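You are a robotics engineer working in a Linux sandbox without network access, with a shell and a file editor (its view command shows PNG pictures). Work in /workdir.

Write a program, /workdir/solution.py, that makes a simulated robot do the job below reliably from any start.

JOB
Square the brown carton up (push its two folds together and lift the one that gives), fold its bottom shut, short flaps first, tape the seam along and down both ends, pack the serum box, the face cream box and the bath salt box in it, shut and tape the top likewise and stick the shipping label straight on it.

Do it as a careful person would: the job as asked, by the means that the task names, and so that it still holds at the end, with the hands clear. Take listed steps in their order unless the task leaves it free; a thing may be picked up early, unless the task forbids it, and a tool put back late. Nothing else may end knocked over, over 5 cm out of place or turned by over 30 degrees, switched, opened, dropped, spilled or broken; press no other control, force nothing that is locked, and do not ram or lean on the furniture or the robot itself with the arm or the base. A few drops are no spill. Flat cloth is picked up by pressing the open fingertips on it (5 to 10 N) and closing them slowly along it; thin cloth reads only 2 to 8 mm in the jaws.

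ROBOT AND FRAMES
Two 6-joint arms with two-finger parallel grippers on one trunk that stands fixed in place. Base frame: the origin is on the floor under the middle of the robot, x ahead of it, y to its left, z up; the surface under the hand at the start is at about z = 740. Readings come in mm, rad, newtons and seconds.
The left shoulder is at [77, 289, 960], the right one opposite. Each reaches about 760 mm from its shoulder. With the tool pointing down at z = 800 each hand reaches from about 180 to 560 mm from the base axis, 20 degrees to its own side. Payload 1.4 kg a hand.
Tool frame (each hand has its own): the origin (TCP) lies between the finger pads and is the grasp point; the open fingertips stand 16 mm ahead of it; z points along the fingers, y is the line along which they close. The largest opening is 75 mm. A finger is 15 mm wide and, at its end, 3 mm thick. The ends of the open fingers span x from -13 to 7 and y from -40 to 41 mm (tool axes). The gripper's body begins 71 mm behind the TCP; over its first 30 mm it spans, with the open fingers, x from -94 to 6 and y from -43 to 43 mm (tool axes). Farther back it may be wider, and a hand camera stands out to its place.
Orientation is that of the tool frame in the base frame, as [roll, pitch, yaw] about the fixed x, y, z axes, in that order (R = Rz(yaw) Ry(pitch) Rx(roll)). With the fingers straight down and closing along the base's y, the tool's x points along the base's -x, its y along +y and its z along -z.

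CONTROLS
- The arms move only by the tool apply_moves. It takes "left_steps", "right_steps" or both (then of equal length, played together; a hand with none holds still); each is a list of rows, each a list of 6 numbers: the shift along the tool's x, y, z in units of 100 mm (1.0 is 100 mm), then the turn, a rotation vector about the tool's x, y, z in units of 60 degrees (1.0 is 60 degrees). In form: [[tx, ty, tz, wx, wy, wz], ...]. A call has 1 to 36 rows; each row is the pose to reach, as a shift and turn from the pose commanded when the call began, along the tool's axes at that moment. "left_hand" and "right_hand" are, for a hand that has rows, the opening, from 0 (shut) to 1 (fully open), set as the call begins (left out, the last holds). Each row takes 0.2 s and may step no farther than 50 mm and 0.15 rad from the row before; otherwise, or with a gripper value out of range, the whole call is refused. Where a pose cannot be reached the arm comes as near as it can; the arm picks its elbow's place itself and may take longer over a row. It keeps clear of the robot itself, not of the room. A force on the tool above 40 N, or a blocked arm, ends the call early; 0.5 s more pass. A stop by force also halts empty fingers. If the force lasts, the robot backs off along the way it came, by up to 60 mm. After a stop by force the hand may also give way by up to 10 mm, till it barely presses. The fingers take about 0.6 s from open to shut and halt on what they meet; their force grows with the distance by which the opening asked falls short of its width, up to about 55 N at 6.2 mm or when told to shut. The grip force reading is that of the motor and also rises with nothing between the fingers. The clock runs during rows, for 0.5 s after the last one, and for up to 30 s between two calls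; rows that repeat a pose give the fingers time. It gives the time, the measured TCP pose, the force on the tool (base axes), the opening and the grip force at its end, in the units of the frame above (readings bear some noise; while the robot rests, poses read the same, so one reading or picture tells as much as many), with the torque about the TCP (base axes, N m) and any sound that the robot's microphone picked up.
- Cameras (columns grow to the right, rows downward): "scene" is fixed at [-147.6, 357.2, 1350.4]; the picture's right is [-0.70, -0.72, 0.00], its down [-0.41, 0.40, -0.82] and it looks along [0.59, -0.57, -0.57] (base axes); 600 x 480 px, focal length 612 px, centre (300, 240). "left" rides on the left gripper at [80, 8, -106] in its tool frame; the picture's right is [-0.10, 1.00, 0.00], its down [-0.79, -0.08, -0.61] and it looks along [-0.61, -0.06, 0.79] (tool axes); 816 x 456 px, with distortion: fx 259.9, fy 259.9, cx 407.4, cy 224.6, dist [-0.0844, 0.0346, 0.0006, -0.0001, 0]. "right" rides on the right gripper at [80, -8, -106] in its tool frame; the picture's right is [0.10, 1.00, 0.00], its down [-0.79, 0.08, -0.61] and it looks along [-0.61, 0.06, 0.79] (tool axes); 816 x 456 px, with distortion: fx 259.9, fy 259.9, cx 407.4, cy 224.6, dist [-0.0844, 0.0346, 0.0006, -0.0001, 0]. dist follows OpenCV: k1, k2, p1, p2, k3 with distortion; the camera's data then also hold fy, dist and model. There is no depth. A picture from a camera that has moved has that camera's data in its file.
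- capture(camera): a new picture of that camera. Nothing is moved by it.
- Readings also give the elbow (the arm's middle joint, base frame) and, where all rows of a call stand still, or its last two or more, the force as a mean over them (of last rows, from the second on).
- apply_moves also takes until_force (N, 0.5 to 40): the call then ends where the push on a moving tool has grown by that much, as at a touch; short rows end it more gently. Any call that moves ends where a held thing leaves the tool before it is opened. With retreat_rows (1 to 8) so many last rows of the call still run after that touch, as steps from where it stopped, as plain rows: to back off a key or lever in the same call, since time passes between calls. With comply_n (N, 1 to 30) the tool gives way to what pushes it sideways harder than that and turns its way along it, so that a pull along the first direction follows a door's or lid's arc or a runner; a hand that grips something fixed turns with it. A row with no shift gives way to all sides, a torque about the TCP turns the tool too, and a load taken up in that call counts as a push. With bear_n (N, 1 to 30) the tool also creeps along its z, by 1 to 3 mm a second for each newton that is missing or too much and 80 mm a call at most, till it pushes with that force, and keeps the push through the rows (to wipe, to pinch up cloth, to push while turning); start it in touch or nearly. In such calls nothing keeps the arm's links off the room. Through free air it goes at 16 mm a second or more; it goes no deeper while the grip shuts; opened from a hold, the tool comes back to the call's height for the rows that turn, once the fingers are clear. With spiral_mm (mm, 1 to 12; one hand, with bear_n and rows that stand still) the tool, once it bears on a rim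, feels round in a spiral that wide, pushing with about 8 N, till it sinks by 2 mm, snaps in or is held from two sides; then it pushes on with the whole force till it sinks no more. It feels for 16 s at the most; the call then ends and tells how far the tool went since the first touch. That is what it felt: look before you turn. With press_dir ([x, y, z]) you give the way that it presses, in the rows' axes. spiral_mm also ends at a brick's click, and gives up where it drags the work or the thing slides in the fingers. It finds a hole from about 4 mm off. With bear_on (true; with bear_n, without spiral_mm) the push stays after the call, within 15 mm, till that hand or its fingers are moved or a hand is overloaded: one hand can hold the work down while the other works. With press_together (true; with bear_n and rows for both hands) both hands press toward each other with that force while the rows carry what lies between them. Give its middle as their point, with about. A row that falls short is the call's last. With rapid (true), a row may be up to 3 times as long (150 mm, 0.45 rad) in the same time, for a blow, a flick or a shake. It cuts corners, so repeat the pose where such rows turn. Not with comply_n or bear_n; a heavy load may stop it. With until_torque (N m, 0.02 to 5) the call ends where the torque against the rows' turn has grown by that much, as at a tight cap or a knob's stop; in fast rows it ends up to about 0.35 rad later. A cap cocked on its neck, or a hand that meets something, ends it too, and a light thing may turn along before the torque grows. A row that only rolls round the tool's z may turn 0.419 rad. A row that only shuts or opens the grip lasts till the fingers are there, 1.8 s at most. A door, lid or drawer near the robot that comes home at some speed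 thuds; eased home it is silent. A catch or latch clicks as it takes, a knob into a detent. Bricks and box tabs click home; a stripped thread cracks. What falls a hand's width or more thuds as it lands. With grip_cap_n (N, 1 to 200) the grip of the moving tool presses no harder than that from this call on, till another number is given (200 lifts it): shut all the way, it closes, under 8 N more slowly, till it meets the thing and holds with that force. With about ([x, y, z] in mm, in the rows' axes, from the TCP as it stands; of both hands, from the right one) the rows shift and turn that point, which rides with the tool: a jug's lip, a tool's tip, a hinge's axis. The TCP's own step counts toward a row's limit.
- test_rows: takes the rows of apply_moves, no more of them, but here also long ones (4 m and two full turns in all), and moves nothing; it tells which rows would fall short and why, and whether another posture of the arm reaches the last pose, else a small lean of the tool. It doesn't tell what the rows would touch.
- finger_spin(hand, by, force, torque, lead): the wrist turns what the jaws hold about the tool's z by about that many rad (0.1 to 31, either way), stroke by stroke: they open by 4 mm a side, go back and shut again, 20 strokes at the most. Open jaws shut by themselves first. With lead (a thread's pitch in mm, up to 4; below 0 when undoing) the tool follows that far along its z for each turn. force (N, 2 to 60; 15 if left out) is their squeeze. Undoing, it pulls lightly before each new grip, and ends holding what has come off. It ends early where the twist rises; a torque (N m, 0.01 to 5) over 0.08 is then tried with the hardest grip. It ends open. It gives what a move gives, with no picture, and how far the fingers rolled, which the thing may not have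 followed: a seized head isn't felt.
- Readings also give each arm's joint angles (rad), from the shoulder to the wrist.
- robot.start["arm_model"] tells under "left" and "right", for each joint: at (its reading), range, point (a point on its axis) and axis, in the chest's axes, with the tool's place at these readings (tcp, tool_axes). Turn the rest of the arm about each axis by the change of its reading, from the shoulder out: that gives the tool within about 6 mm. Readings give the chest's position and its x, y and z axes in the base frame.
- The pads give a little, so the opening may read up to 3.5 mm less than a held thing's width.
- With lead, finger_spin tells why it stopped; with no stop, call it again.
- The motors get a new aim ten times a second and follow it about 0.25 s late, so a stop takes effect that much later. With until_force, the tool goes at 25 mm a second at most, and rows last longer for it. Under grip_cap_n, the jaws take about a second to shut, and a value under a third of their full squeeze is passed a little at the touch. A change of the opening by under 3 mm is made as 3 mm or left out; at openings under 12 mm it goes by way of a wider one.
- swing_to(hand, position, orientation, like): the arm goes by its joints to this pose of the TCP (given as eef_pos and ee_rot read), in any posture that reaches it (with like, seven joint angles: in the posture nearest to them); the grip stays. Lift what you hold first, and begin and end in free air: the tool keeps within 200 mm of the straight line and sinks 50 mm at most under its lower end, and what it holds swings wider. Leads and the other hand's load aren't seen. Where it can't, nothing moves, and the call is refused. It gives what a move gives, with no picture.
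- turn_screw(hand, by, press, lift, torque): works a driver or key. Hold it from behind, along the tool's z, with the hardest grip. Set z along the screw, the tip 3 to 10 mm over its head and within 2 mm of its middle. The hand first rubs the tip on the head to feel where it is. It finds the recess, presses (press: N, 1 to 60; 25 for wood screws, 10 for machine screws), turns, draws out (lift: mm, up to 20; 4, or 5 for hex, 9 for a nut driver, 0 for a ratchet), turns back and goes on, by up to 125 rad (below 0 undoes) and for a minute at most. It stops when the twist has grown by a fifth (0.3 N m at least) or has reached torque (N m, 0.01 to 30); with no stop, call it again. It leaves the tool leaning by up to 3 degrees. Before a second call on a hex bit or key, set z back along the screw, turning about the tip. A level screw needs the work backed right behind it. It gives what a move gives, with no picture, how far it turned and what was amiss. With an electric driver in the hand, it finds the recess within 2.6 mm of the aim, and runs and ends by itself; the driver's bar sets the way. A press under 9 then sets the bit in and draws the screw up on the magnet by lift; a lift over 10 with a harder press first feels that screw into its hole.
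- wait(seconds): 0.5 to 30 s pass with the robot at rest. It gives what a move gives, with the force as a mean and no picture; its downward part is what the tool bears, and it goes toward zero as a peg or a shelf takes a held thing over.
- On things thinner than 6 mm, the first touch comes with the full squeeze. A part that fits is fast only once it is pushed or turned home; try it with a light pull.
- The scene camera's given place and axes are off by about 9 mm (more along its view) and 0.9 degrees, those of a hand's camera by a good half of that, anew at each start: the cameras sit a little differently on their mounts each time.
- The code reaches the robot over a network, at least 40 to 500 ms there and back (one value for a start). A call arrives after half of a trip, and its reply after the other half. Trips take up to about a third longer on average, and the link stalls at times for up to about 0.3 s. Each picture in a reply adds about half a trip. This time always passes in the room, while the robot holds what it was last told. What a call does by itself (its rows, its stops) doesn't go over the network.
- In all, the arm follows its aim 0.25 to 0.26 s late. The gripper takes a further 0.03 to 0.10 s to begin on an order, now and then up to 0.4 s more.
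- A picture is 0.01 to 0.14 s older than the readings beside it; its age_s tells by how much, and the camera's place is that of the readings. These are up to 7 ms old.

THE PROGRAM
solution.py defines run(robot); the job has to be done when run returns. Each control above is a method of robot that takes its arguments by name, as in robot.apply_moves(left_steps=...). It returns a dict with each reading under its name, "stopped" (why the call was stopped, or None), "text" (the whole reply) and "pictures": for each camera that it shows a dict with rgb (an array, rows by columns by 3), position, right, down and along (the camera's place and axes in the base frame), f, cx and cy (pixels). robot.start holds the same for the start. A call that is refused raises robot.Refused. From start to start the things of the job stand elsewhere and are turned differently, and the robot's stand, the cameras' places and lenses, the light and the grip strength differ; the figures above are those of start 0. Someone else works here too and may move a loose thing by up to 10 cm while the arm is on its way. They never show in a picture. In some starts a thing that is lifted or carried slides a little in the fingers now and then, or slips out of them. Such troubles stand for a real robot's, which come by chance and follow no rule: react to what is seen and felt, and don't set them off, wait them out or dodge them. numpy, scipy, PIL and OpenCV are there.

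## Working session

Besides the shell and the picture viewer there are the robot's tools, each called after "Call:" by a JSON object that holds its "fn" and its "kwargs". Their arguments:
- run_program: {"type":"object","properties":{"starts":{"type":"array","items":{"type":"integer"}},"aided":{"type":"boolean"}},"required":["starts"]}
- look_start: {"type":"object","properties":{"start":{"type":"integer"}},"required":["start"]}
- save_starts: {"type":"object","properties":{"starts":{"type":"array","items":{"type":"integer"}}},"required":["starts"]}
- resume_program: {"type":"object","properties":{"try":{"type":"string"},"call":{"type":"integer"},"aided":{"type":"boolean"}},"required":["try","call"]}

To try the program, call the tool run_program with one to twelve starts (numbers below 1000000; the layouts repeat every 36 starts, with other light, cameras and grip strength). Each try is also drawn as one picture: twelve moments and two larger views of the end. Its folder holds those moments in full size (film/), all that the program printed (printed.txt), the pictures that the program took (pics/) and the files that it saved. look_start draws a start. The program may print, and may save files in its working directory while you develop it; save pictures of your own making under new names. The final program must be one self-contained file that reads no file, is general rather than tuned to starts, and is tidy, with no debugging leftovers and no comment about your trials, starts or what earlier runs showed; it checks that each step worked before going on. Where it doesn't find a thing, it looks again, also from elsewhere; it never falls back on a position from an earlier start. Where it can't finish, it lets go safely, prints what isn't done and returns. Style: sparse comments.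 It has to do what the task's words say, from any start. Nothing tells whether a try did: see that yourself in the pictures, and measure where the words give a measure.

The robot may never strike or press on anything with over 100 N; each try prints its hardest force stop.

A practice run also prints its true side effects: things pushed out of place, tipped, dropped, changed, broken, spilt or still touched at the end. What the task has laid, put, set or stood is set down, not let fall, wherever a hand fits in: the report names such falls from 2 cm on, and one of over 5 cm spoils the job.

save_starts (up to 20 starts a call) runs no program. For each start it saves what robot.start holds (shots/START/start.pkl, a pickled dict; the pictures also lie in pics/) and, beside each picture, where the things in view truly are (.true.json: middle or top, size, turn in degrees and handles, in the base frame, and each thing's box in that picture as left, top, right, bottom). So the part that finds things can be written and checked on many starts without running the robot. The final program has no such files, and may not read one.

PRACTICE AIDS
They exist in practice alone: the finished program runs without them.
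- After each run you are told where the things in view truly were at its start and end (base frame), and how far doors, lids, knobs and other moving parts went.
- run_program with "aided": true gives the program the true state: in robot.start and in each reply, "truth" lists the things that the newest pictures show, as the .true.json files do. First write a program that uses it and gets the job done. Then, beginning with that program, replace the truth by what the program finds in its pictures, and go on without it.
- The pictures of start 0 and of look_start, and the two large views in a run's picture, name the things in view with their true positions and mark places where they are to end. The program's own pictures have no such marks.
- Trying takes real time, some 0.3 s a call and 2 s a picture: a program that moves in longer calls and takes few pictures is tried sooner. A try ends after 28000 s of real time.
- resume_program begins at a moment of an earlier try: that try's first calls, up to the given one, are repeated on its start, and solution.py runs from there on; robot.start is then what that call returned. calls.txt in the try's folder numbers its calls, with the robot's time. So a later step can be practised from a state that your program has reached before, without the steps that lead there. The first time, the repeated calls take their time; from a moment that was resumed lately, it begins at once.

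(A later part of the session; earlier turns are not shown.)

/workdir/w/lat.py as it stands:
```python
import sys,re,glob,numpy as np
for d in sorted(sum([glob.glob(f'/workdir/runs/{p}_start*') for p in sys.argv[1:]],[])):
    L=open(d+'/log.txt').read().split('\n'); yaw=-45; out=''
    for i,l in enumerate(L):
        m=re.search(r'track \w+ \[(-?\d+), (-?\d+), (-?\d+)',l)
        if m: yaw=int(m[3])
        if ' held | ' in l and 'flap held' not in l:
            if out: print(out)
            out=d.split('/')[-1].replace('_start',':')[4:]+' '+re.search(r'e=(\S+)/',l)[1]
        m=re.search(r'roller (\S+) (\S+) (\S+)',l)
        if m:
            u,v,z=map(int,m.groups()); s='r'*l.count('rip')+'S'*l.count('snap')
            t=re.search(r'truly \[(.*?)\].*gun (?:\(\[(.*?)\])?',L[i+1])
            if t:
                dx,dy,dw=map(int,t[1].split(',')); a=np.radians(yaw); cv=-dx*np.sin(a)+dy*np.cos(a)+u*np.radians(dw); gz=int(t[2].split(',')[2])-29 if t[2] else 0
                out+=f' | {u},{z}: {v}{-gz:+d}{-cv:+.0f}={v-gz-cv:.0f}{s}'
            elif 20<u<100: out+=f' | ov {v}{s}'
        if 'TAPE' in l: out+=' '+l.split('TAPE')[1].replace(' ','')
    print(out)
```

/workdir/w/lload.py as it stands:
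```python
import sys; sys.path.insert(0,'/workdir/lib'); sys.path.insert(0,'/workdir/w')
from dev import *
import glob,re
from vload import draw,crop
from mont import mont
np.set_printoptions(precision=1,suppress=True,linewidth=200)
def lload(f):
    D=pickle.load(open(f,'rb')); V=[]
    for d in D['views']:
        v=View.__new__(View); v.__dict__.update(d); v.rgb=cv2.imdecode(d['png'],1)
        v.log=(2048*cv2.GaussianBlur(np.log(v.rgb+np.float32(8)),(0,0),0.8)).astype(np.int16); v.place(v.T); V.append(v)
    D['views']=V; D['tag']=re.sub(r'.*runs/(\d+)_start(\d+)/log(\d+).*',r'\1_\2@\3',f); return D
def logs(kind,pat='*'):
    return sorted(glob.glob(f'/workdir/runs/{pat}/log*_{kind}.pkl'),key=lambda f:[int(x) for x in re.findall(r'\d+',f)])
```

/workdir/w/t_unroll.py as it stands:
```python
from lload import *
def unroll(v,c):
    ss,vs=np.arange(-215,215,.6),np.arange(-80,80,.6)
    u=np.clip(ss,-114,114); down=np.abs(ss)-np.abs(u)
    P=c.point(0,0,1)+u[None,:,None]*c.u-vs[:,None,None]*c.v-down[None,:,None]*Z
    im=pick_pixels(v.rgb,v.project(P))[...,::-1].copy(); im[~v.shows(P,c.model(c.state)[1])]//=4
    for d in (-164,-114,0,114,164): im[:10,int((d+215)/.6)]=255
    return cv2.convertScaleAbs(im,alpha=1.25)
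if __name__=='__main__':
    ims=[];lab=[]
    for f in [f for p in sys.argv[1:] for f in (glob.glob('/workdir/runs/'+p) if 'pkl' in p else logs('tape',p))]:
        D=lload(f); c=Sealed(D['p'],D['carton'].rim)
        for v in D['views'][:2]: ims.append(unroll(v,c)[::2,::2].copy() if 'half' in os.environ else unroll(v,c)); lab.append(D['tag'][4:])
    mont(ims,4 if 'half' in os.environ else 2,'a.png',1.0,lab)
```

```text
truly, at the start (base frame, mm): brown carton middle [385.0, -148.0, 742.0], turned -75.0 degrees; serum box middle [257.0, 189.0, 759.0], turned 96.0 degrees; brown carton inside top [342.0, -159.0, 818.0], turned -75.0 degrees; face cream box middle [382.0, 232.0, 760.0], turned -85.0 degrees; bath salt box middle [360.0, 64.0, 756.0], turned 33.0 degrees; shipping label middle [539.0, 130.0, 815.0], turned -88.0 degrees; brown carton left bottom flap middle [294.0, -136.0, 748.0], turned to 0.0 degrees (shut 90.0, open 0.0); brown carton left wall middle [375.0, -114.0, 748.0], turned to 2.0 degrees (shut 90.0, open 0.0); brown carton front bottom flap middle [299.0, -171.0, 742.0], turned to 0.0 degrees (shut 90.0, open 0.0); brown carton left top flap middle [457.0, -91.0, 748.0], turned to 0.0 degrees (shut 90.0, open 0.0); brown carton front top flap middle [470.0, -124.0, 742.0], turned to 0.0 degrees (shut 90.0, open 0.0); brown carton back bottom flap middle [339.0, -316.0, 751.0], turned to 0.0 degrees (shut 90.0, open 0.0); label feeder middle [565.0, 131.0, 777.0], turned -88.0 degrees; brown carton back wall middle [424.0, -292.0, 751.0], turned to 178.0 degrees (shut 90.0, open 0.0); brown carton back top flap middle [510.0, -269.0, 751.0], turned to 0.0 degrees (shut 90.0, open 0.0); pink pyjama shorts middle [621.0, 384.0, 781.0],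 its own corners (two of the hem, then the upper outer ends) [[577.0, 399.0, 745.0], [585.0, 288.0, 746.0], [698.0, 284.0, 745.0], [720.0, 413.0, 747.0]], the middle of its top edge [649.0, 318.0, 745.0], 17% lying open
truly, at the end (base frame, mm): brown carton middle [542.0, -177.0, 792.0], turned -50.0 degrees; shipping label middle [514.0, -206.0, 845.0], turned -141.0 degrees; brown carton back top flap middle [458.0, -257.0, 843.0], turned to 90.3 degrees (shut 90.0, open 0.0); brown carton back wall middle [429.0, -282.0, 792.0], turned to 92.5 degrees (shut 90.0, open 0.0); red tape gun middle [431.0, -466.0, 769.0], turned 5.0 degrees; brown carton right top flap middle [532.0, -287.0, 839.0], turned to 90.8 degrees (shut 90.0, open 0.0); brown carton left top flap middle [439.0, -172.0, 839.0], turned to 90.0 degrees (shut 90.0, open 0.0); brown carton front top flap middle [513.0, -202.0, 843.0], turned to 90.3 degrees (shut 90.0, open 0.0); brown carton left wall middle [413.0, -144.0, 792.0], turned to 87.5 degrees (shut 90.0, open 0.0); brown carton right wall middle [558.0, -315.0, 792.0], turned to 87.5 degrees (shut 90.0, open 0.0); pink pyjama shorts middle [621.0, 384.0, 781.0], its own corners (two of the hem, then the upper outer ends) [[577.0, 399.0, 745.0], [585.0, 288.0, 746.0], [698.0, 284.0, 745.0], [720.0, 413.0, 747.0]], the middle of its top edge [649.0, 318.0, 745.0], 17% lying open; washing basket middle [625.0, 364.0, 780.0], turned -90.0 degrees; label feeder middle [565.0, 131.0, 777.0], turned -88.0 degrees; face oil bottle middle [600.0, 605.0, 777.0], turned -90.0 degrees
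truly, parts that move: brown carton left bottom flap turns from 90 (shut) to 0 (open) degrees: 0 at the start, 0 to 162.3 on the way, 89.7 at the end; brown carton left wall turns from 90 (shut) to 0 (open) degrees: 2 at the start, 2 to 135 on the way, 87.5 at the end; brown carton front bottom flap turns from 90 (shut) to 0 (open) degrees: 0 at the start, -14 to 90.4 on the way, 90.1 at the end; brown carton left top flap turns from 90 (shut) to 0 (open) degrees: 0 at the start, -14.9 to 158.3 on the way, 90 at the end; brown carton front top flap turns from 90 (shut) to 0 (open) degrees: 0 at the start, -21.1 to 90.3 on the way, 90.3 at the end; brown carton back bottom flap turns from 90 (shut) to 0 (open) degrees: 0 at the start, -31.8 to 90 on the way, 90 at the end; brown carton back wall turns from 90 (shut) to 0 (open) degrees: 178 at the start, 45 to 178 on the way, 92.5 at the end; brown carton back top flap turns from 90 (shut) to 0 (open) degrees: 0 at the start, -13.7 to 90.4 on the way, 90.3 at the end
calls 409 t 1004.2 truth used | 0 | MOVED the face cream box has moved | RETRY stopped in row 7 (right hand): the held thing left the tool; the | done

start 57: the program ran to its end; ended at 817 s after 400 calls; force stops 0; side effects: none; picture: runs/107_start57/film.png
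truly, at the start (base frame, mm): brown carton middle [528.0, -193.0, 742.0], turned -85.0 degrees; serum box middle [367.0, 139.0, 759.0], turned -28.0 degrees; brown carton inside top [484.0, -196.0, 818.0], turned -85.0 degrees; face cream box middle [512.0, 186.0, 760.0], turned -84.0 degrees; bath salt box middle [497.0, 49.0, 756.0], turned -63.0 degrees; shipping label middle [633.0, 83.0, 815.0], turned -77.0 degrees; brown carton left bottom flap middle [441.0, -165.0, 748.0], turned to 0.0 degrees (shut 90.0, open 0.0); brown carton front bottom flap middle [439.0, -200.0, 742.0], turned to 0.0 degrees (shut 90.0, open 0.0); brown carton left wall middle [525.0, -158.0, 748.0], turned to 2.0 degrees (shut 90.0, open 0.0); brown carton back bottom flap middle [452.0, -349.0, 751.0], turned to 0.0 degrees (shut 90.0, open 0.0); brown carton right bottom flap middle [458.0, -384.0, 744.0], turned to -0.0 degrees (shut 90.0, open 0.0); brown carton back wall middle [540.0, -342.0, 751.0], turned to 178.0 degrees (shut 90.0, open 0.0); brown carton left top flap middle [610.0, -151.0, 748.0], turned to 0.0 degrees (shut 90.0, open 0.0); brown carton front top flap middle [617.0, -186.0, 742.0], turned to 0.0 degrees (shut 90.0, open 0.0); brown carton right wall middle [543.0, -377.0, 744.0], turned to 2.0 degrees (shut 90.0, open 0.0); brown carton back top flap middle [629.0, -335.0, 751.0], turned to 0.0 degrees (shut 90.0, open 0.0)
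truly, at the end (base frame, mm): brown carton middle [553.0, -189.0, 792.0], turned -45.0 degrees; shipping label middle [532.0, -216.0, 845.0], turned -135.0 degrees; brown carton back top flap middle [475.0, -274.0, 843.0], turned to 90.4 degrees (shut 90.0, open 0.0); brown carton back wall middle [447.0, -301.0, 792.0], turned to 91.9 degrees (shut 90.0, open 0.0); brown carton left top flap middle [449.0, -192.0, 836.0], turned to 95.3 degrees (shut 90.0, open 0.0); brown carton right top flap middle [552.0, -298.0, 836.0], turned to 94.2 degrees (shut 90.0, open 0.0); brown carton front top flap middle [526.0, -216.0, 843.0], turned to 90.5 degrees (shut 90.0, open 0.0); brown carton left wall middle [421.0, -166.0, 792.0], turned to 88.1 degrees (shut 90.0, open 0.0); brown carton right wall middle [579.0, -325.0, 792.0], turned to 88.1 degrees (shut 90.0, open 0.0); red tape gun middle [472.0, -596.0, 769.0], turned -10.0 degrees
truly, parts that move: brown carton left bottom flap turns from 90 (shut) to 0 (open) degrees: 0 at the start, 0 to 161.6 on the way, 89.7 at the end; brown carton front bottom flap turns from 90 (shut) to 0 (open) degrees: 0 at the start, -12.1 to 90.5 on the way, 90 at the end; brown carton left wall turns from 90 (shut) to 0 (open) degrees: 2 at the start, 2 to 135 on the way, 88.1 at the end; brown carton back bottom flap turns from 90 (shut) to 0 (open) degrees: 0 at the start, -21.1 to 90.5 on the way, 90 at the end; brown carton right bottom flap turns from 90 (shut) to 0 (open) degrees: -0 at the start, -0.1 to 161.3 on the way, 89.9 at the end; brown carton back wall turns from 90 (shut) to 0 (open) degrees: 178 at the start, 45 to 178 on the way, 91.9 at the end; brown carton left top flap turns from 90 (shut) to 0 (open) degrees: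 0 at the start, -15.2 to 162.2 on the way, 95.3 at the end; brown carton front top flap turns from 90 (shut) to 0 (open) degrees: 0 at the start, -15 to 90.5 on the way, 90.5 at the end
calls 400 t 817.4 truth used | 0 | done

start 58: the program ran to its end; ended at 1091 s after 418 calls; force stops 0; side effects: none; picture: runs/107_start58/film.png
truly, at the start (base frame, mm): brown carton middle [469.0, -143.0, 742.0], turned -54.0 degrees; serum box middle [394.0, 191.0, 759.0], turned -93.0 degrees; brown carton inside top [433.0, -168.0, 818.0], turned -54.0 degrees; face cream box middle [477.0, 242.0, 760.0], turned -99.0 degrees; bath salt box middle [469.0, 122.0, 756.0], turned -96.0 degrees; shipping label middle [635.0, 152.0, 815.0], turned -85.0 degrees; brown carton left bottom flap middle [380.0, -163.0, 748.0], turned to 0.0 degrees (shut 90.0, open 0.0); brown carton front bottom flap middle [397.0, -194.0, 742.0], turned to 0.0 degrees (shut 90.0, open 0.0); brown carton left wall middle [449.0, -114.0, 748.0], turned to 2.0 degrees (shut 90.0, open 0.0); brown carton back bottom flap middle [484.0, -316.0, 751.0], turned to 0.0 degrees (shut 90.0, open 0.0); brown carton back wall middle [556.0, -265.0, 751.0], turned to 178.0 degrees (shut 90.0, open 0.0); brown carton left top flap middle [518.0, -65.0, 748.0], turned to 0.0 degrees (shut 90.0, open 0.0); brown carton front top flap middle [541.0, -91.0, 742.0], turned to 0.0 degrees (shut 90.0, open 0.0); brown carton back top flap middle [629.0, -213.0, 751.0], turned to 0.0 degrees (shut 90.0, open 0.0)
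truly, at the end (base frame, mm): brown carton middle [548.0, -187.0, 792.0], turned -47.0 degrees; shipping label middle [522.0, -214.0, 845.0], turned -138.0 degrees; brown carton back top flap middle [467.0, -270.0, 843.0], turned to 90.2 degrees (shut 90.0, open 0.0); brown carton back wall middle [439.0, -296.0, 792.0], turned to 92.1 degrees (shut 90.0, open 0.0); brown carton left top flap middle [444.0, -187.0, 839.0], turned to 90.1 degrees (shut 90.0, open 0.0); brown carton right top flap middle [543.0, -296.0, 839.0], turned to 89.9 degrees (shut 90.0, open 0.0); brown carton front top flap middle [520.0, -213.0, 843.0], turned to 90.2 degrees (shut 90.0, open 0.0); brown carton left wall middle [417.0, -160.0, 792.0], turned to 87.9 degrees (shut 90.0, open 0.0); brown carton right wall middle [570.0, -323.0, 792.0], turned to 87.9 degrees (shut 90.0, open 0.0); red tape gun middle [525.0, -563.0, 769.0], turned -6.0 degrees
truly, parts that move: brown carton left bottom flap turns from 90 (shut) to 0 (open) degrees: 0 at the start, 0 to 156.4 on the way, 89.7 at the end; brown carton front bottom flap turns from 90 (shut) to 0 (open) degrees: 0 at the start, -12.4 to 90.3 on the way, 90 at the end; brown carton left wall turns from 90 (shut) to 0 (open) degrees: 2 at the start, 2 to 135 on the way, 87.9 at the end; brown carton back bottom flap turns from 90 (shut) to 0 (open) degrees: 0 at the start, -31.4 to 90.1 on the way, 90 at the end; brown carton back wall turns from 90 (shut) to 0 (open) degrees: 178 at the start, 45 to 178 on the way, 92.1 at the end; brown carton left top flap turns from 90 (shut) to 0 (open) degrees: 0 at the start, -16.3 to 162 on the way, 90.1 at the end; brown carton front top flap turns from 90 (shut) to 0 (open) degrees: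 0 at the start, -14.3 to 90.2 on the way, 90.2 at the end; brown carton back top flap turns from 90 (shut) to 0 (open) degrees: 0 at the start, -13.4 to 90.3 on the way, 90.2 at the end
calls 418 t 1090.6 truth used | 0 | done
```

```bash
cd /workdir; grep -nE "RETRY|failed|MOVED|AGAIN|TAPE|not done|blocked|thud|Error" runs/107_*/log.txt | cut -c1-170; python w/lat.py 107
```

```text
runs/107_start40/log.txt:96:    AGAIN hold
runs/107_start40/log.txt:123:[197] TAPE [1.0, 1.0, 0.67]
runs/107_start40/log.txt:243:[378] TAPE [1.0, 1.0, 1.0]
runs/107_start48/log.txt:109:[177] TAPE [1.0, 1.0, 1.0]
runs/107_start48/log.txt:150:    RETRY the bath salt box is not in the hand
runs/107_start48/log.txt:252:[393] TAPE [1.0, 1.0, 1.0]
runs/107_start49/log.txt:112:[184] TAPE [1.0, 1.0, 1.0]
runs/107_start49/log.txt:230:[367] TAPE [1.0, 1.0, 1.0]
runs/107_start50/log.txt:104:[172] TAPE [1.0, 1.0, 1.0]
runs/107_start50/log.txt:221:    RETRY the roller does not get over the edge
runs/107_start50/log.txt:225:    AGAIN a pose is out of reach
runs/107_start50/log.txt:232:[375] TAPE [0.05, 0.17, 0.0]
runs/107_start50/log.txt:236:    RETRY stopped in row 5 (right hand): the held thing left the tool; the commanded pose is now the measured one
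runs/107_start50/log.txt:243:[393] TAPE [0.0, 0.0, 0.5]
runs/107_start50/log.txt:275:[437] TAPE [1.0, 1.0, 1.0]
runs/107_start52/log.txt:116:[190] TAPE [1.0, 1.0, 1.0]
runs/107_start52/log.txt:237:[378] TAPE [1.0, 1.0, 1.0]
runs/107_start53/log.txt:99:[162] TAPE [1.0, 1.0, 1.0]
runs/107_start53/log.txt:167:    MOVED the serum box has moved
runs/107_start53/log.txt:174:    RETRY stopped in row 3 (right hand): the held thing left the tool; the commanded pose is now the measured one
runs/107_start53/log.txt:244:[379] TAPE [1.0, 1.0, 1.0]
runs/107_start54/log.txt:108:[175] TAPE [1.0, 1.0, 1.0]
runs/107_start54/log.txt:236:[376] TAPE [1.0, 1.0, 1.0]
runs/107_start55/log.txt:108:[176] TAPE [1.0, 1.0, 1.0]
runs/107_start55/log.txt:154:    MOVED the face cream box has moved
runs/107_start55/log.txt:174:    RETRY stopped in row 7 (right hand): the held thing left the tool; the commanded pose is now the measured one
runs/107_start55/log.txt:245:[377] TAPE [1.0, 1.0, nan]
runs/107_start57/log.txt:106:[177] TAPE [1.0, 1.0, 1.0]
runs/107_start57/log.txt:228:[368] TAPE [1.0, 1.0, nan]
runs/107_start58/log.txt:111:[191] TAPE [1.0, 1.0, 1.0]
runs/107_start58/log.txt:236:[386] TAPE [1.0, 1.0, nan]
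runs/107_start65/log.txt:107:[174] TAPE [1.0, 1.0, 1.0]
runs/107_start65/log.txt:140:    MOVED the bath salt box had to be slid
runs/107_start65/log.txt:159:    RETRY the face cream box is not in the hand
runs/107_start65/log.txt:238:[359] TAPE [1.0, 1.0, 1.0]
runs/107_start76/log.txt:116:[191] TAPE [1.0, 1.0, 1.0]
runs/107_start76/log.txt:233:[369] TAPE [1.0, 1.0, 0.5]
40 [4,3,1]
40 [1,2,2] | 127,-35: 9-6-5=-2r | ov 8rr | -60,11: 4-5-6=-7r | -116,-37: -1-2-4=-7r [1.0,1.0,0.67]
40 [-5,2,0] | 128,-39: 3-5-1=-3rrS | ov 3rr | -57,13: -2-4+2=-4r | -119,-40: -5-1+4=-2r [1.0,1.0,1.0]
48 [-3,0,0] | 126,-37: 9-2-2=5r | ov 5rr | -64,10: 4+0+1=5r | -119,-39: 3+5+2=10r [1.0,1.0,1.0]
48 [-2,1,-1] | 120,-37: 4-6-1=-3rrS | ov 1 | ov 1rr | -67,13: -3-2-1=-6r | -128,-40: -5+3-1=-3r [1.0,1.0,1.0]
49 [-3,2,-1] | 121,-41: 8-7-2=-1r | ov 10r | ov 6rr | -66,12: 1-5-2=-6r | -124,-38: 2-1-1=-0r [1.0,1.0,1.0]
49 [-3,2,-2] | 120,-39: 6-5+8=9rrS | ov 3r | ov 0rr | -67,10: -4-1+4=-1r | -123,-37: -6+3+4=1r [1.0,1.0,1.0]
50 [-5,5,-2] | 122,-40: 7-7+1=1r | ov 8rr | -66,13: 4-5-2=-3r | -124,-37: 2-2-4=-4r [1.0,1.0,1.0]Traceback (most recent call last):
  File "/workdir/w/lat.py", line 12, in <module>
    u,v,z=map(int,m.groups()); s='r'*l.count('rip')+'S'*l.count('snap')
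    ^^^^^
ValueError: invalid literal for int() with base 10: 'does'
```

```bash
cd /workdir/w; half=1 python t_unroll.py '107_start*' | tail -30; python -c "
from PIL import Image; print(Image.open('a.png').size)"
```

```text
(1436, 1742)
```

View /workdir/w/a.png

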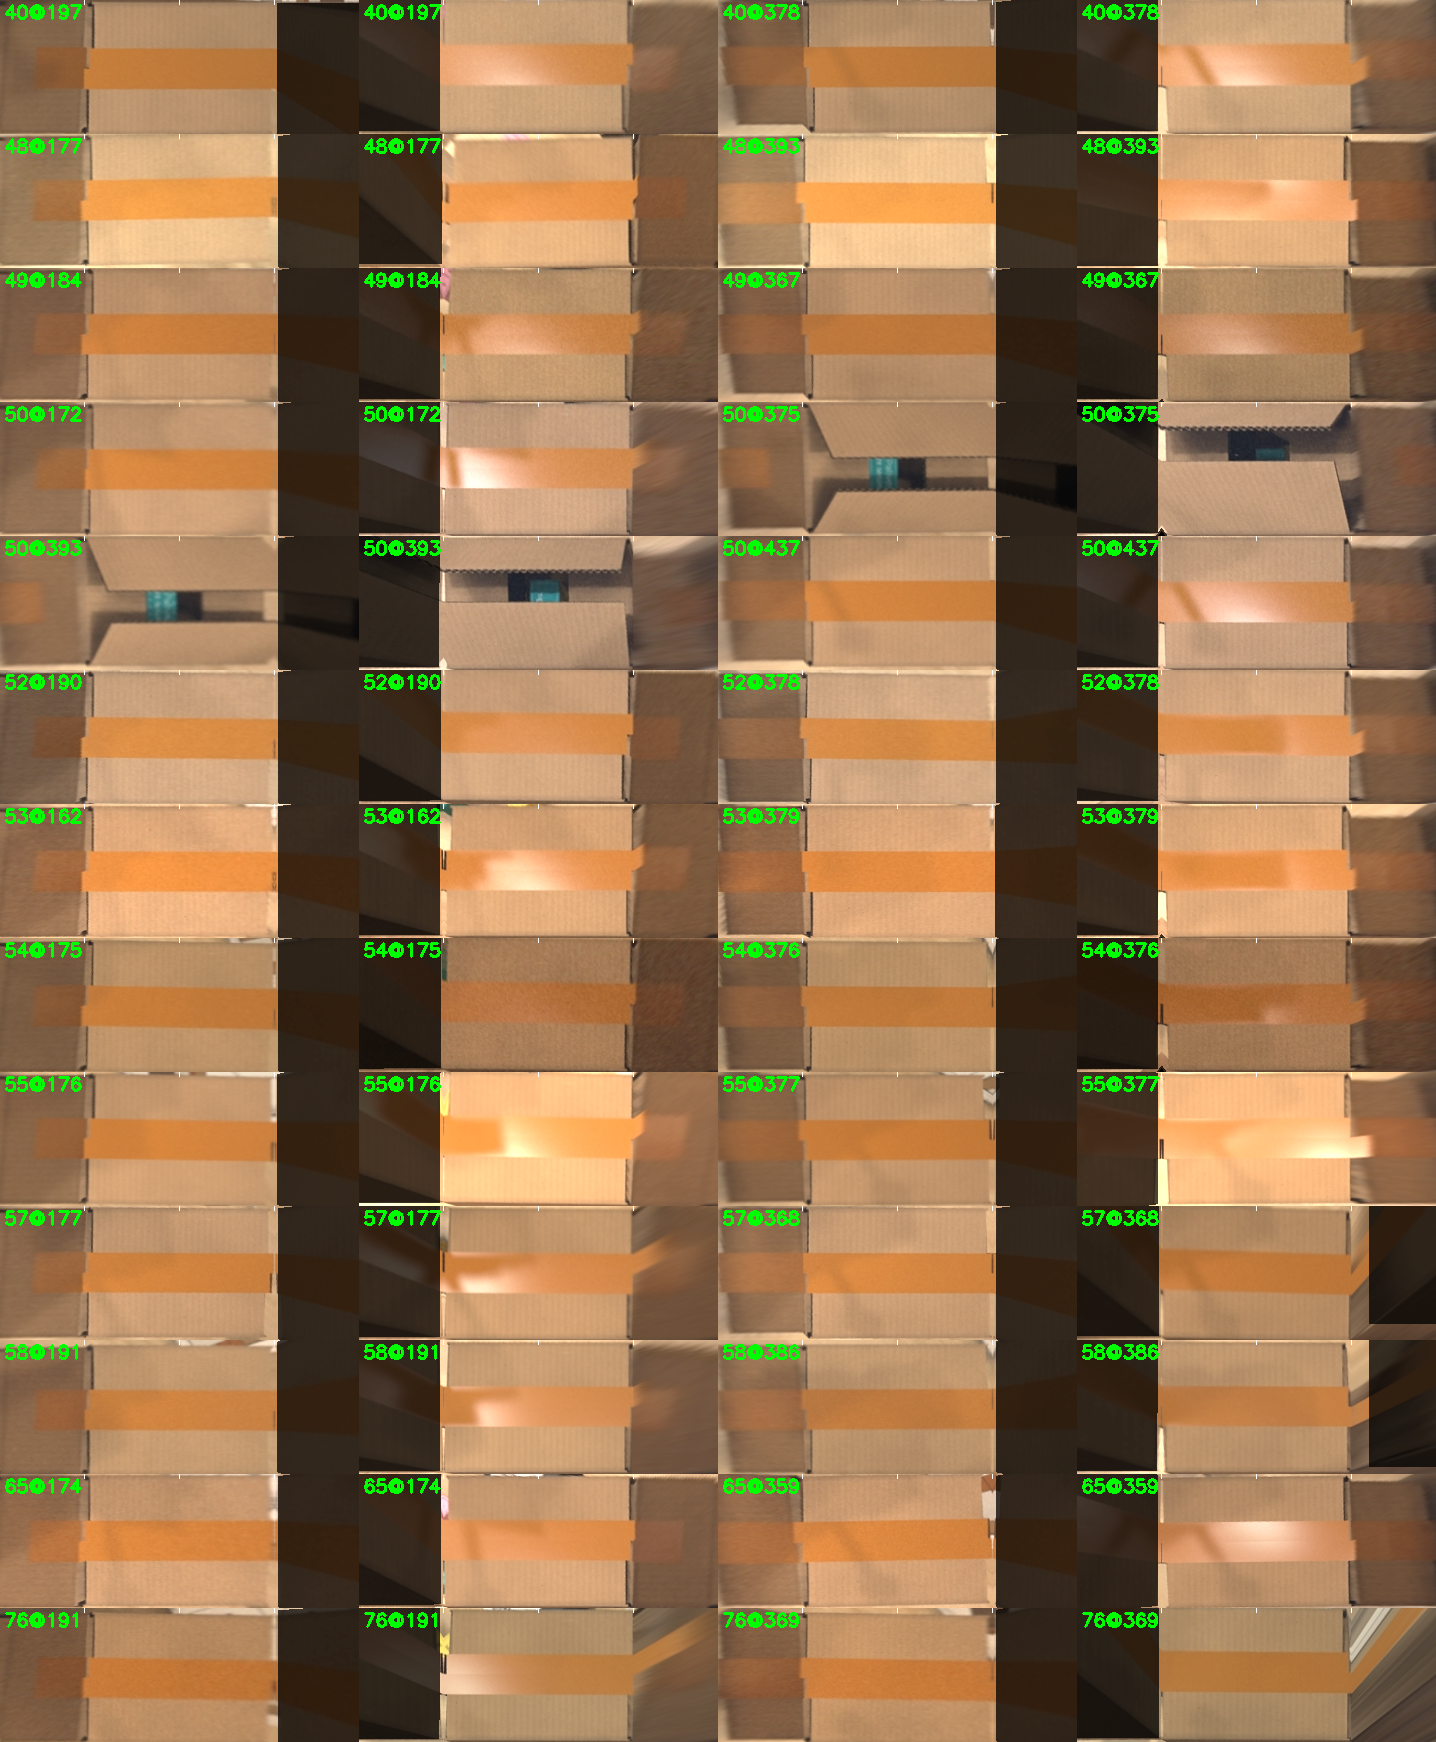

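```bash
cd /workdir; sed -n 195,280p runs/107_start50/log.txt | cut -c1-210; cat w/lat.py
```

```text
    way right r:reac2.1,trun6.8,cart0.9,flap4.4,room3.3
[319] confirm [-4, 2, 0] 0.68 59 true [-3, 3, 0]
[322] t=819.5 led | l p=[296,381,980] e=[-4,1,0]/0 W=[0,0,0] o=0.0 | r p=[444,-136,880] e=[0,-2,-2]/0 W=[-1,0,1] o=2.8
    way left l:reac1.7,trun10.7,othe2.0,room5.4
    way right r:reac1.4,trun2.4,othe1.6,room5.0
[328] t=833.2 track Carton [489, -235, -45, -1, 87, 90, 47, 45] err [2, -1, 0, 0, -1, 0, 1, -1] 0.62 169 1
[330] spot gun 50 [355, -732, 9] err [2, -2, 0] [0.68, 32.0, 0.44]
[332] t=845.3 gun gripped | l p=[298,380,979] e=[-2,0,-1]/0 W=[0,0,0] o=0.0 | r p=[305,-759,763] e=[1,-1,1]/0 W=[0,0,0] o=21.8
    way left l:reac1.7,trun12.4,arm4.8,gun3.7,room4.1
    way left l:reac2.4,trun16.2,slop1.7,arm1.5,gun1.0,room2.7
[335] confirm [1, 3, 1] 0.69 55 true [-2, 1, 0]
[336] t=854.8 halfway | l p=[429,-176,875] e=[-5,3,-1]/1 W=[1,-1,-8] o=75.0 | r p=[306,-758,840] e=[3,0,-2]/0 W=[-1,0,1] o=21.8
[337] t=856.4 held | l p=[428,-176,856] e=[-6,3,-4]/2 W=[3,-3,-13] o=41.5 | r p=[306,-758,840] e=[3,0,-2]/0 W=[-1,0,1] o=21.8
[339] HELD lateral above [1, 4] seen [5, 9] 0.42 40 true [-1, 0]
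    straddle -1.5
[341]  roller 178 28 -39 beta 80 skew 3 -4 F [0, -1, -4]
[342]  roller 115 25 -39 beta 85 skew 3 -4 F [-4, -1, -5]
      truly [-2, 2, 0] rim [843.0, 843.0] gun ([48, 0, 76], 87, [738.0, 1059.0])
[345]  roller 112 5 -32 beta 84 skew 3 -3 F [-5, -3, 2]
      truly [-2, 2, 0] rim [843.0, 843.0] gun ([49, 2, 77], 85, [744.0, 1068.0])
[348]  roller 116 8 24 beta 81 skew 0 -1 F [-1, -1, 0]
[349]  roller 116 6 31 beta 80 skew 0 -1 F [-2, -1, 0]
[350]  roller 114 6 39 beta 78 skew -1 -1 F [-2, 0, 0]
[351]  roller 113 5 43 beta 77 skew -1 -1 F [-3, -1, 1]
[352]  roller 89 18 64 beta 77 skew 0 -3 F [-2, 0, -3]
[353]  roller 62 33 62 beta 73 skew 1 -6 F [-2, 0, -11]
    RETRY the roller does not get over the edge
breaking off: the roller does not get over the edge
   # 355  left hand out of reach, approached as far as the arm can: row 1 (row 1: the arm can't take that pose from this posture; short by 0.0 mm and 0.052 rad)
   # 363  right hand out of reach, approached as far as the arm can: row 1 (row 1: the arm can't take that pose from this posture; short by 0.0 mm and 0.07 rad)
    AGAIN a pose is out of reach
[369] spot gun 50 [406, -724, 3] err [13, -2, 0] [0.75, 18.0, 0.3]
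    way right r:reac2.4,trun16.2,othe11.4,room5.7
[372] spot gun 130 [397, -723, 3] err None [0.76, 53.0, 1.16]
    way left l:reac2.4,trun7.7,othe2.4,room4.3
    way right r:reac1.7,trun16.2,othe3.2,room4.2
[375] t=927.9 track Sealed [487, -231, -45, 0, 90, 90, 90, 90] err [0, 2, 0, 1, 2, 0, 37, 37] 0.52 128 1
[375] TAPE [0.05, 0.17, 0.0]
[377] spot gun 50 [397, -726, 3] err [4, -4, 0] [0.71, 40.0, 0.45]
[379] t=940.2 gun gripped | l p=[297,378,979] e=[-3,-2,-1]/1 W=[0,0,1] o=0.0 | r p=[345,-747,764] e=[2,-1,2]/1 W=[0,0,0] o=21.8
   # 380 stopped in row 5 (right hand): the held thing left the tool; the commanded pose is now the measured one
    RETRY stopped in row 5 (right hand): the held thing left the tool; the commanded pose is now the measured one
breaking off: stopped in row 5 (right hand): the held thing left the tool; the commanded pose is now the measured one
    way right r:reac2.0,trun16.2,othe12.5,room5.7
[390] spot gun 130 [386, -745, 3] err [6, 0, 0] [0.74, 52.0, 1.15]
    way left l:reac3.5,trun10.5,othe2.1,room4.5
    way right r:reac1.5,trun16.2,othe2.7,room4.9
[393] t=964.1 track Carton [490, -231, -46, -2, 87, 94, 54, 53] err [2, 2, 0, 0, -1, 3, 1, 0] 0.52 162 1
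[393] TAPE [0.0, 0.0, 0.5]
[395] spot gun 50 [385, -748, 4] err [4, -3, 1] [0.73, 40.0, 0.48]
[397] t=975.6 gun gripped | l p=[299,379,980] e=[-1,-1,0]/0 W=[0,0,0] o=0.0 | r p=[331,-770,764] e=[0,-2,2]/1 W=[0,0,0] o=21.8
    way left l:reac1.8,trun12.6,arm4.8,gun3.7,room4.1
    way left l:reac2.5,trun16.2,slop1.7,arm1.4,gun0.9,room2.6
[400] confirm [2, -3, 0] 0.67 55 true [-2, -2, 0]
[401] t=985.1 halfway | l p=[431,-172,868] e=[-4,4,-8]/1 W=[0,0,-6] o=74.8 | r p=[332,-768,839] e=[1,0,-3]/0 W=[-1,0,0] o=21.8
[402] t=986.7 held | l p=[430,-171,855] e=[-4,5,-4]/1 W=[2,-2,-13] o=41.4 | r p=[332,-768,839] e=[1,0,-3]/0 W=[-1,0,0] o=21.8
[404] HELD lateral above [-1, 0] seen [8, 10] 0.38 41 true [-3, -2]
    straddle 0.2
[406]  roller 159 4 -72 beta 85 skew 0 0 F [0, 0, 0]
[407] heard: rip roller 122 1 -68 beta 86 skew 0 0 F [-5, 0, 1]
[408] heard: rip, snap, rip roller 121 5 -39 beta 85 skew 0 0 F [-5, 0, 1]
      truly [-2, -2, 0] rim [843.0, 843.0] gun ([3, 1, 33], 92, [787.0, 1108.0])
[411] heard: rip roller 102 3 18 beta 85 skew 0 0 F [0, 0, 0]
[412] heard: rip, rip roller 57 4 16 beta 85 skew 0 0 F [-1, 0, -7]
[416] t=1014.8 beside | l p=[497,-142,853] e=[-1,3,-7]/1 W=[0,0,-10] o=0.0 | r p=[549,-277,1058] e=[6,-3,3]/2 W=[-1,1,-8] o=21.8
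[417] heard: rip, rip roller 11 0 16 beta 77 skew -1 0 F [-1, 0, -8]
[418] heard: rip roller -25 -3 15 beta 67 skew 0 0 F [-1, 0, -8]
[419] heard: rip roller -64 -2 14 beta 53 skew -1 1 F [0, 0, -8]
      truly [-2, -2, 0] rim [843.0, 843.0] gun ([2, 0, 31], 91, [839.0, 1160.0])
[422] heard: rip roller -140 1 -14 beta 37 skew 0 0 F [1, 0, 0]
[423] heard: rip roller -125 -4 -38 beta 36 skew 0 1 F [5, 0, -1]
      truly [-2, -2, 0] rim [843.0, 843.0] gun ([0, -3, 27], 91, [786.0, 1068.0])
   # 426  heard: snap, rip
[426] heard: snap, rip roller -125 2 -77 beta 37 skew 0 0 F [6, 1, -1]
   # 427  heard: snap
[427] heard: snap roller -169 3 26 beta 60 skew 0 0 F [0, -1, 1]
[434] spot gun 50 [391, -749, 3] err [5, -3, 0] [0.73, 39.0, 0.43]
    way left l:reac1.6,trun16.2,othe5.6,room4.0
    way right r:reac1.6,trun16.2,othe6.6,room4.2
[437] t=1059.6 track Sealed [491, -235, -45, 0, 90, 90, 90, 90] err [2, -2, 0, 1, 0, 0, 0, 0] 0.63 128 1
[437] TAPE [1.0, 1.0, 1.0]
[437] t=1059.6 real=2473 cpu=128    ===== sticking the label on
    way left l:reac2.2,trun6.8,room4.4,thin3.8
    way right r:reac2.7,trun16.2,room5.2,slop2.2,othe1.5
[439] spot label 50 [613, 3, -20] err [-4, 5, 0] [0.97, 19.0, 1.0]
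[441] t=1072.8 label pinched | l p=[564,16,828] e=[4,-3,11]/2 W=[1,-1,-2] o=0.2 | r p=[297,-379,979] e=[-3,1,-1]/1 W=[0,0,1] o=0.0
import sys,re,glob,numpy as np
for d in sorted(sum([glob.glob(f'/workdir/runs/{p}_start*') for p in sys.argv[1:]],[])):
    L=open(d+'/log.txt').read().split('\n'); yaw=-45; out=''
    for i,l in enumerate(L):
        m=re.search(r'track \w+ \[(-?\d+), (-?\d+), (-?\d+)',l)
        if m: yaw=int(m[3])
        if ' held | ' in l and 'flap held' not in l:
            if out: print(out)
            out=d.split('/')[-1].replace('_start',':')[4:]+' '+re.search(r'e=(\S+)/',l)[1]
        m=re.search(r'roller (\S+) (\S+) (\S+)',l)
        if m:
            u,v,z=map(int,m.groups()); s='r'*l.count('rip')+'S'*l.count('snap')
            t=re.search(r'truly \[(.*?)\].*gun (?:\(\[(.*?)\])?',L[i+1])
            if t:
                dx,dy,dw=map(int,t[1].split(',')); a=np.radians(yaw); cv=-dx*np.sin(a)+dy*np.cos(a)+u*np.radians(dw); gz=int(t[2].split(',')[2])-29 if t[2] else 0
                out+=f' | {u},{z}: {v}{-gz:+d}{-cv:+.0f}={v-gz-cv:.0f}{s}'
            elif 20<u<100: out+=f' | ov {v}{s}'
        if 'TAPE' in l: out+=' '+l.split('TAPE')[1].replace(' ','')
    print(out)
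```

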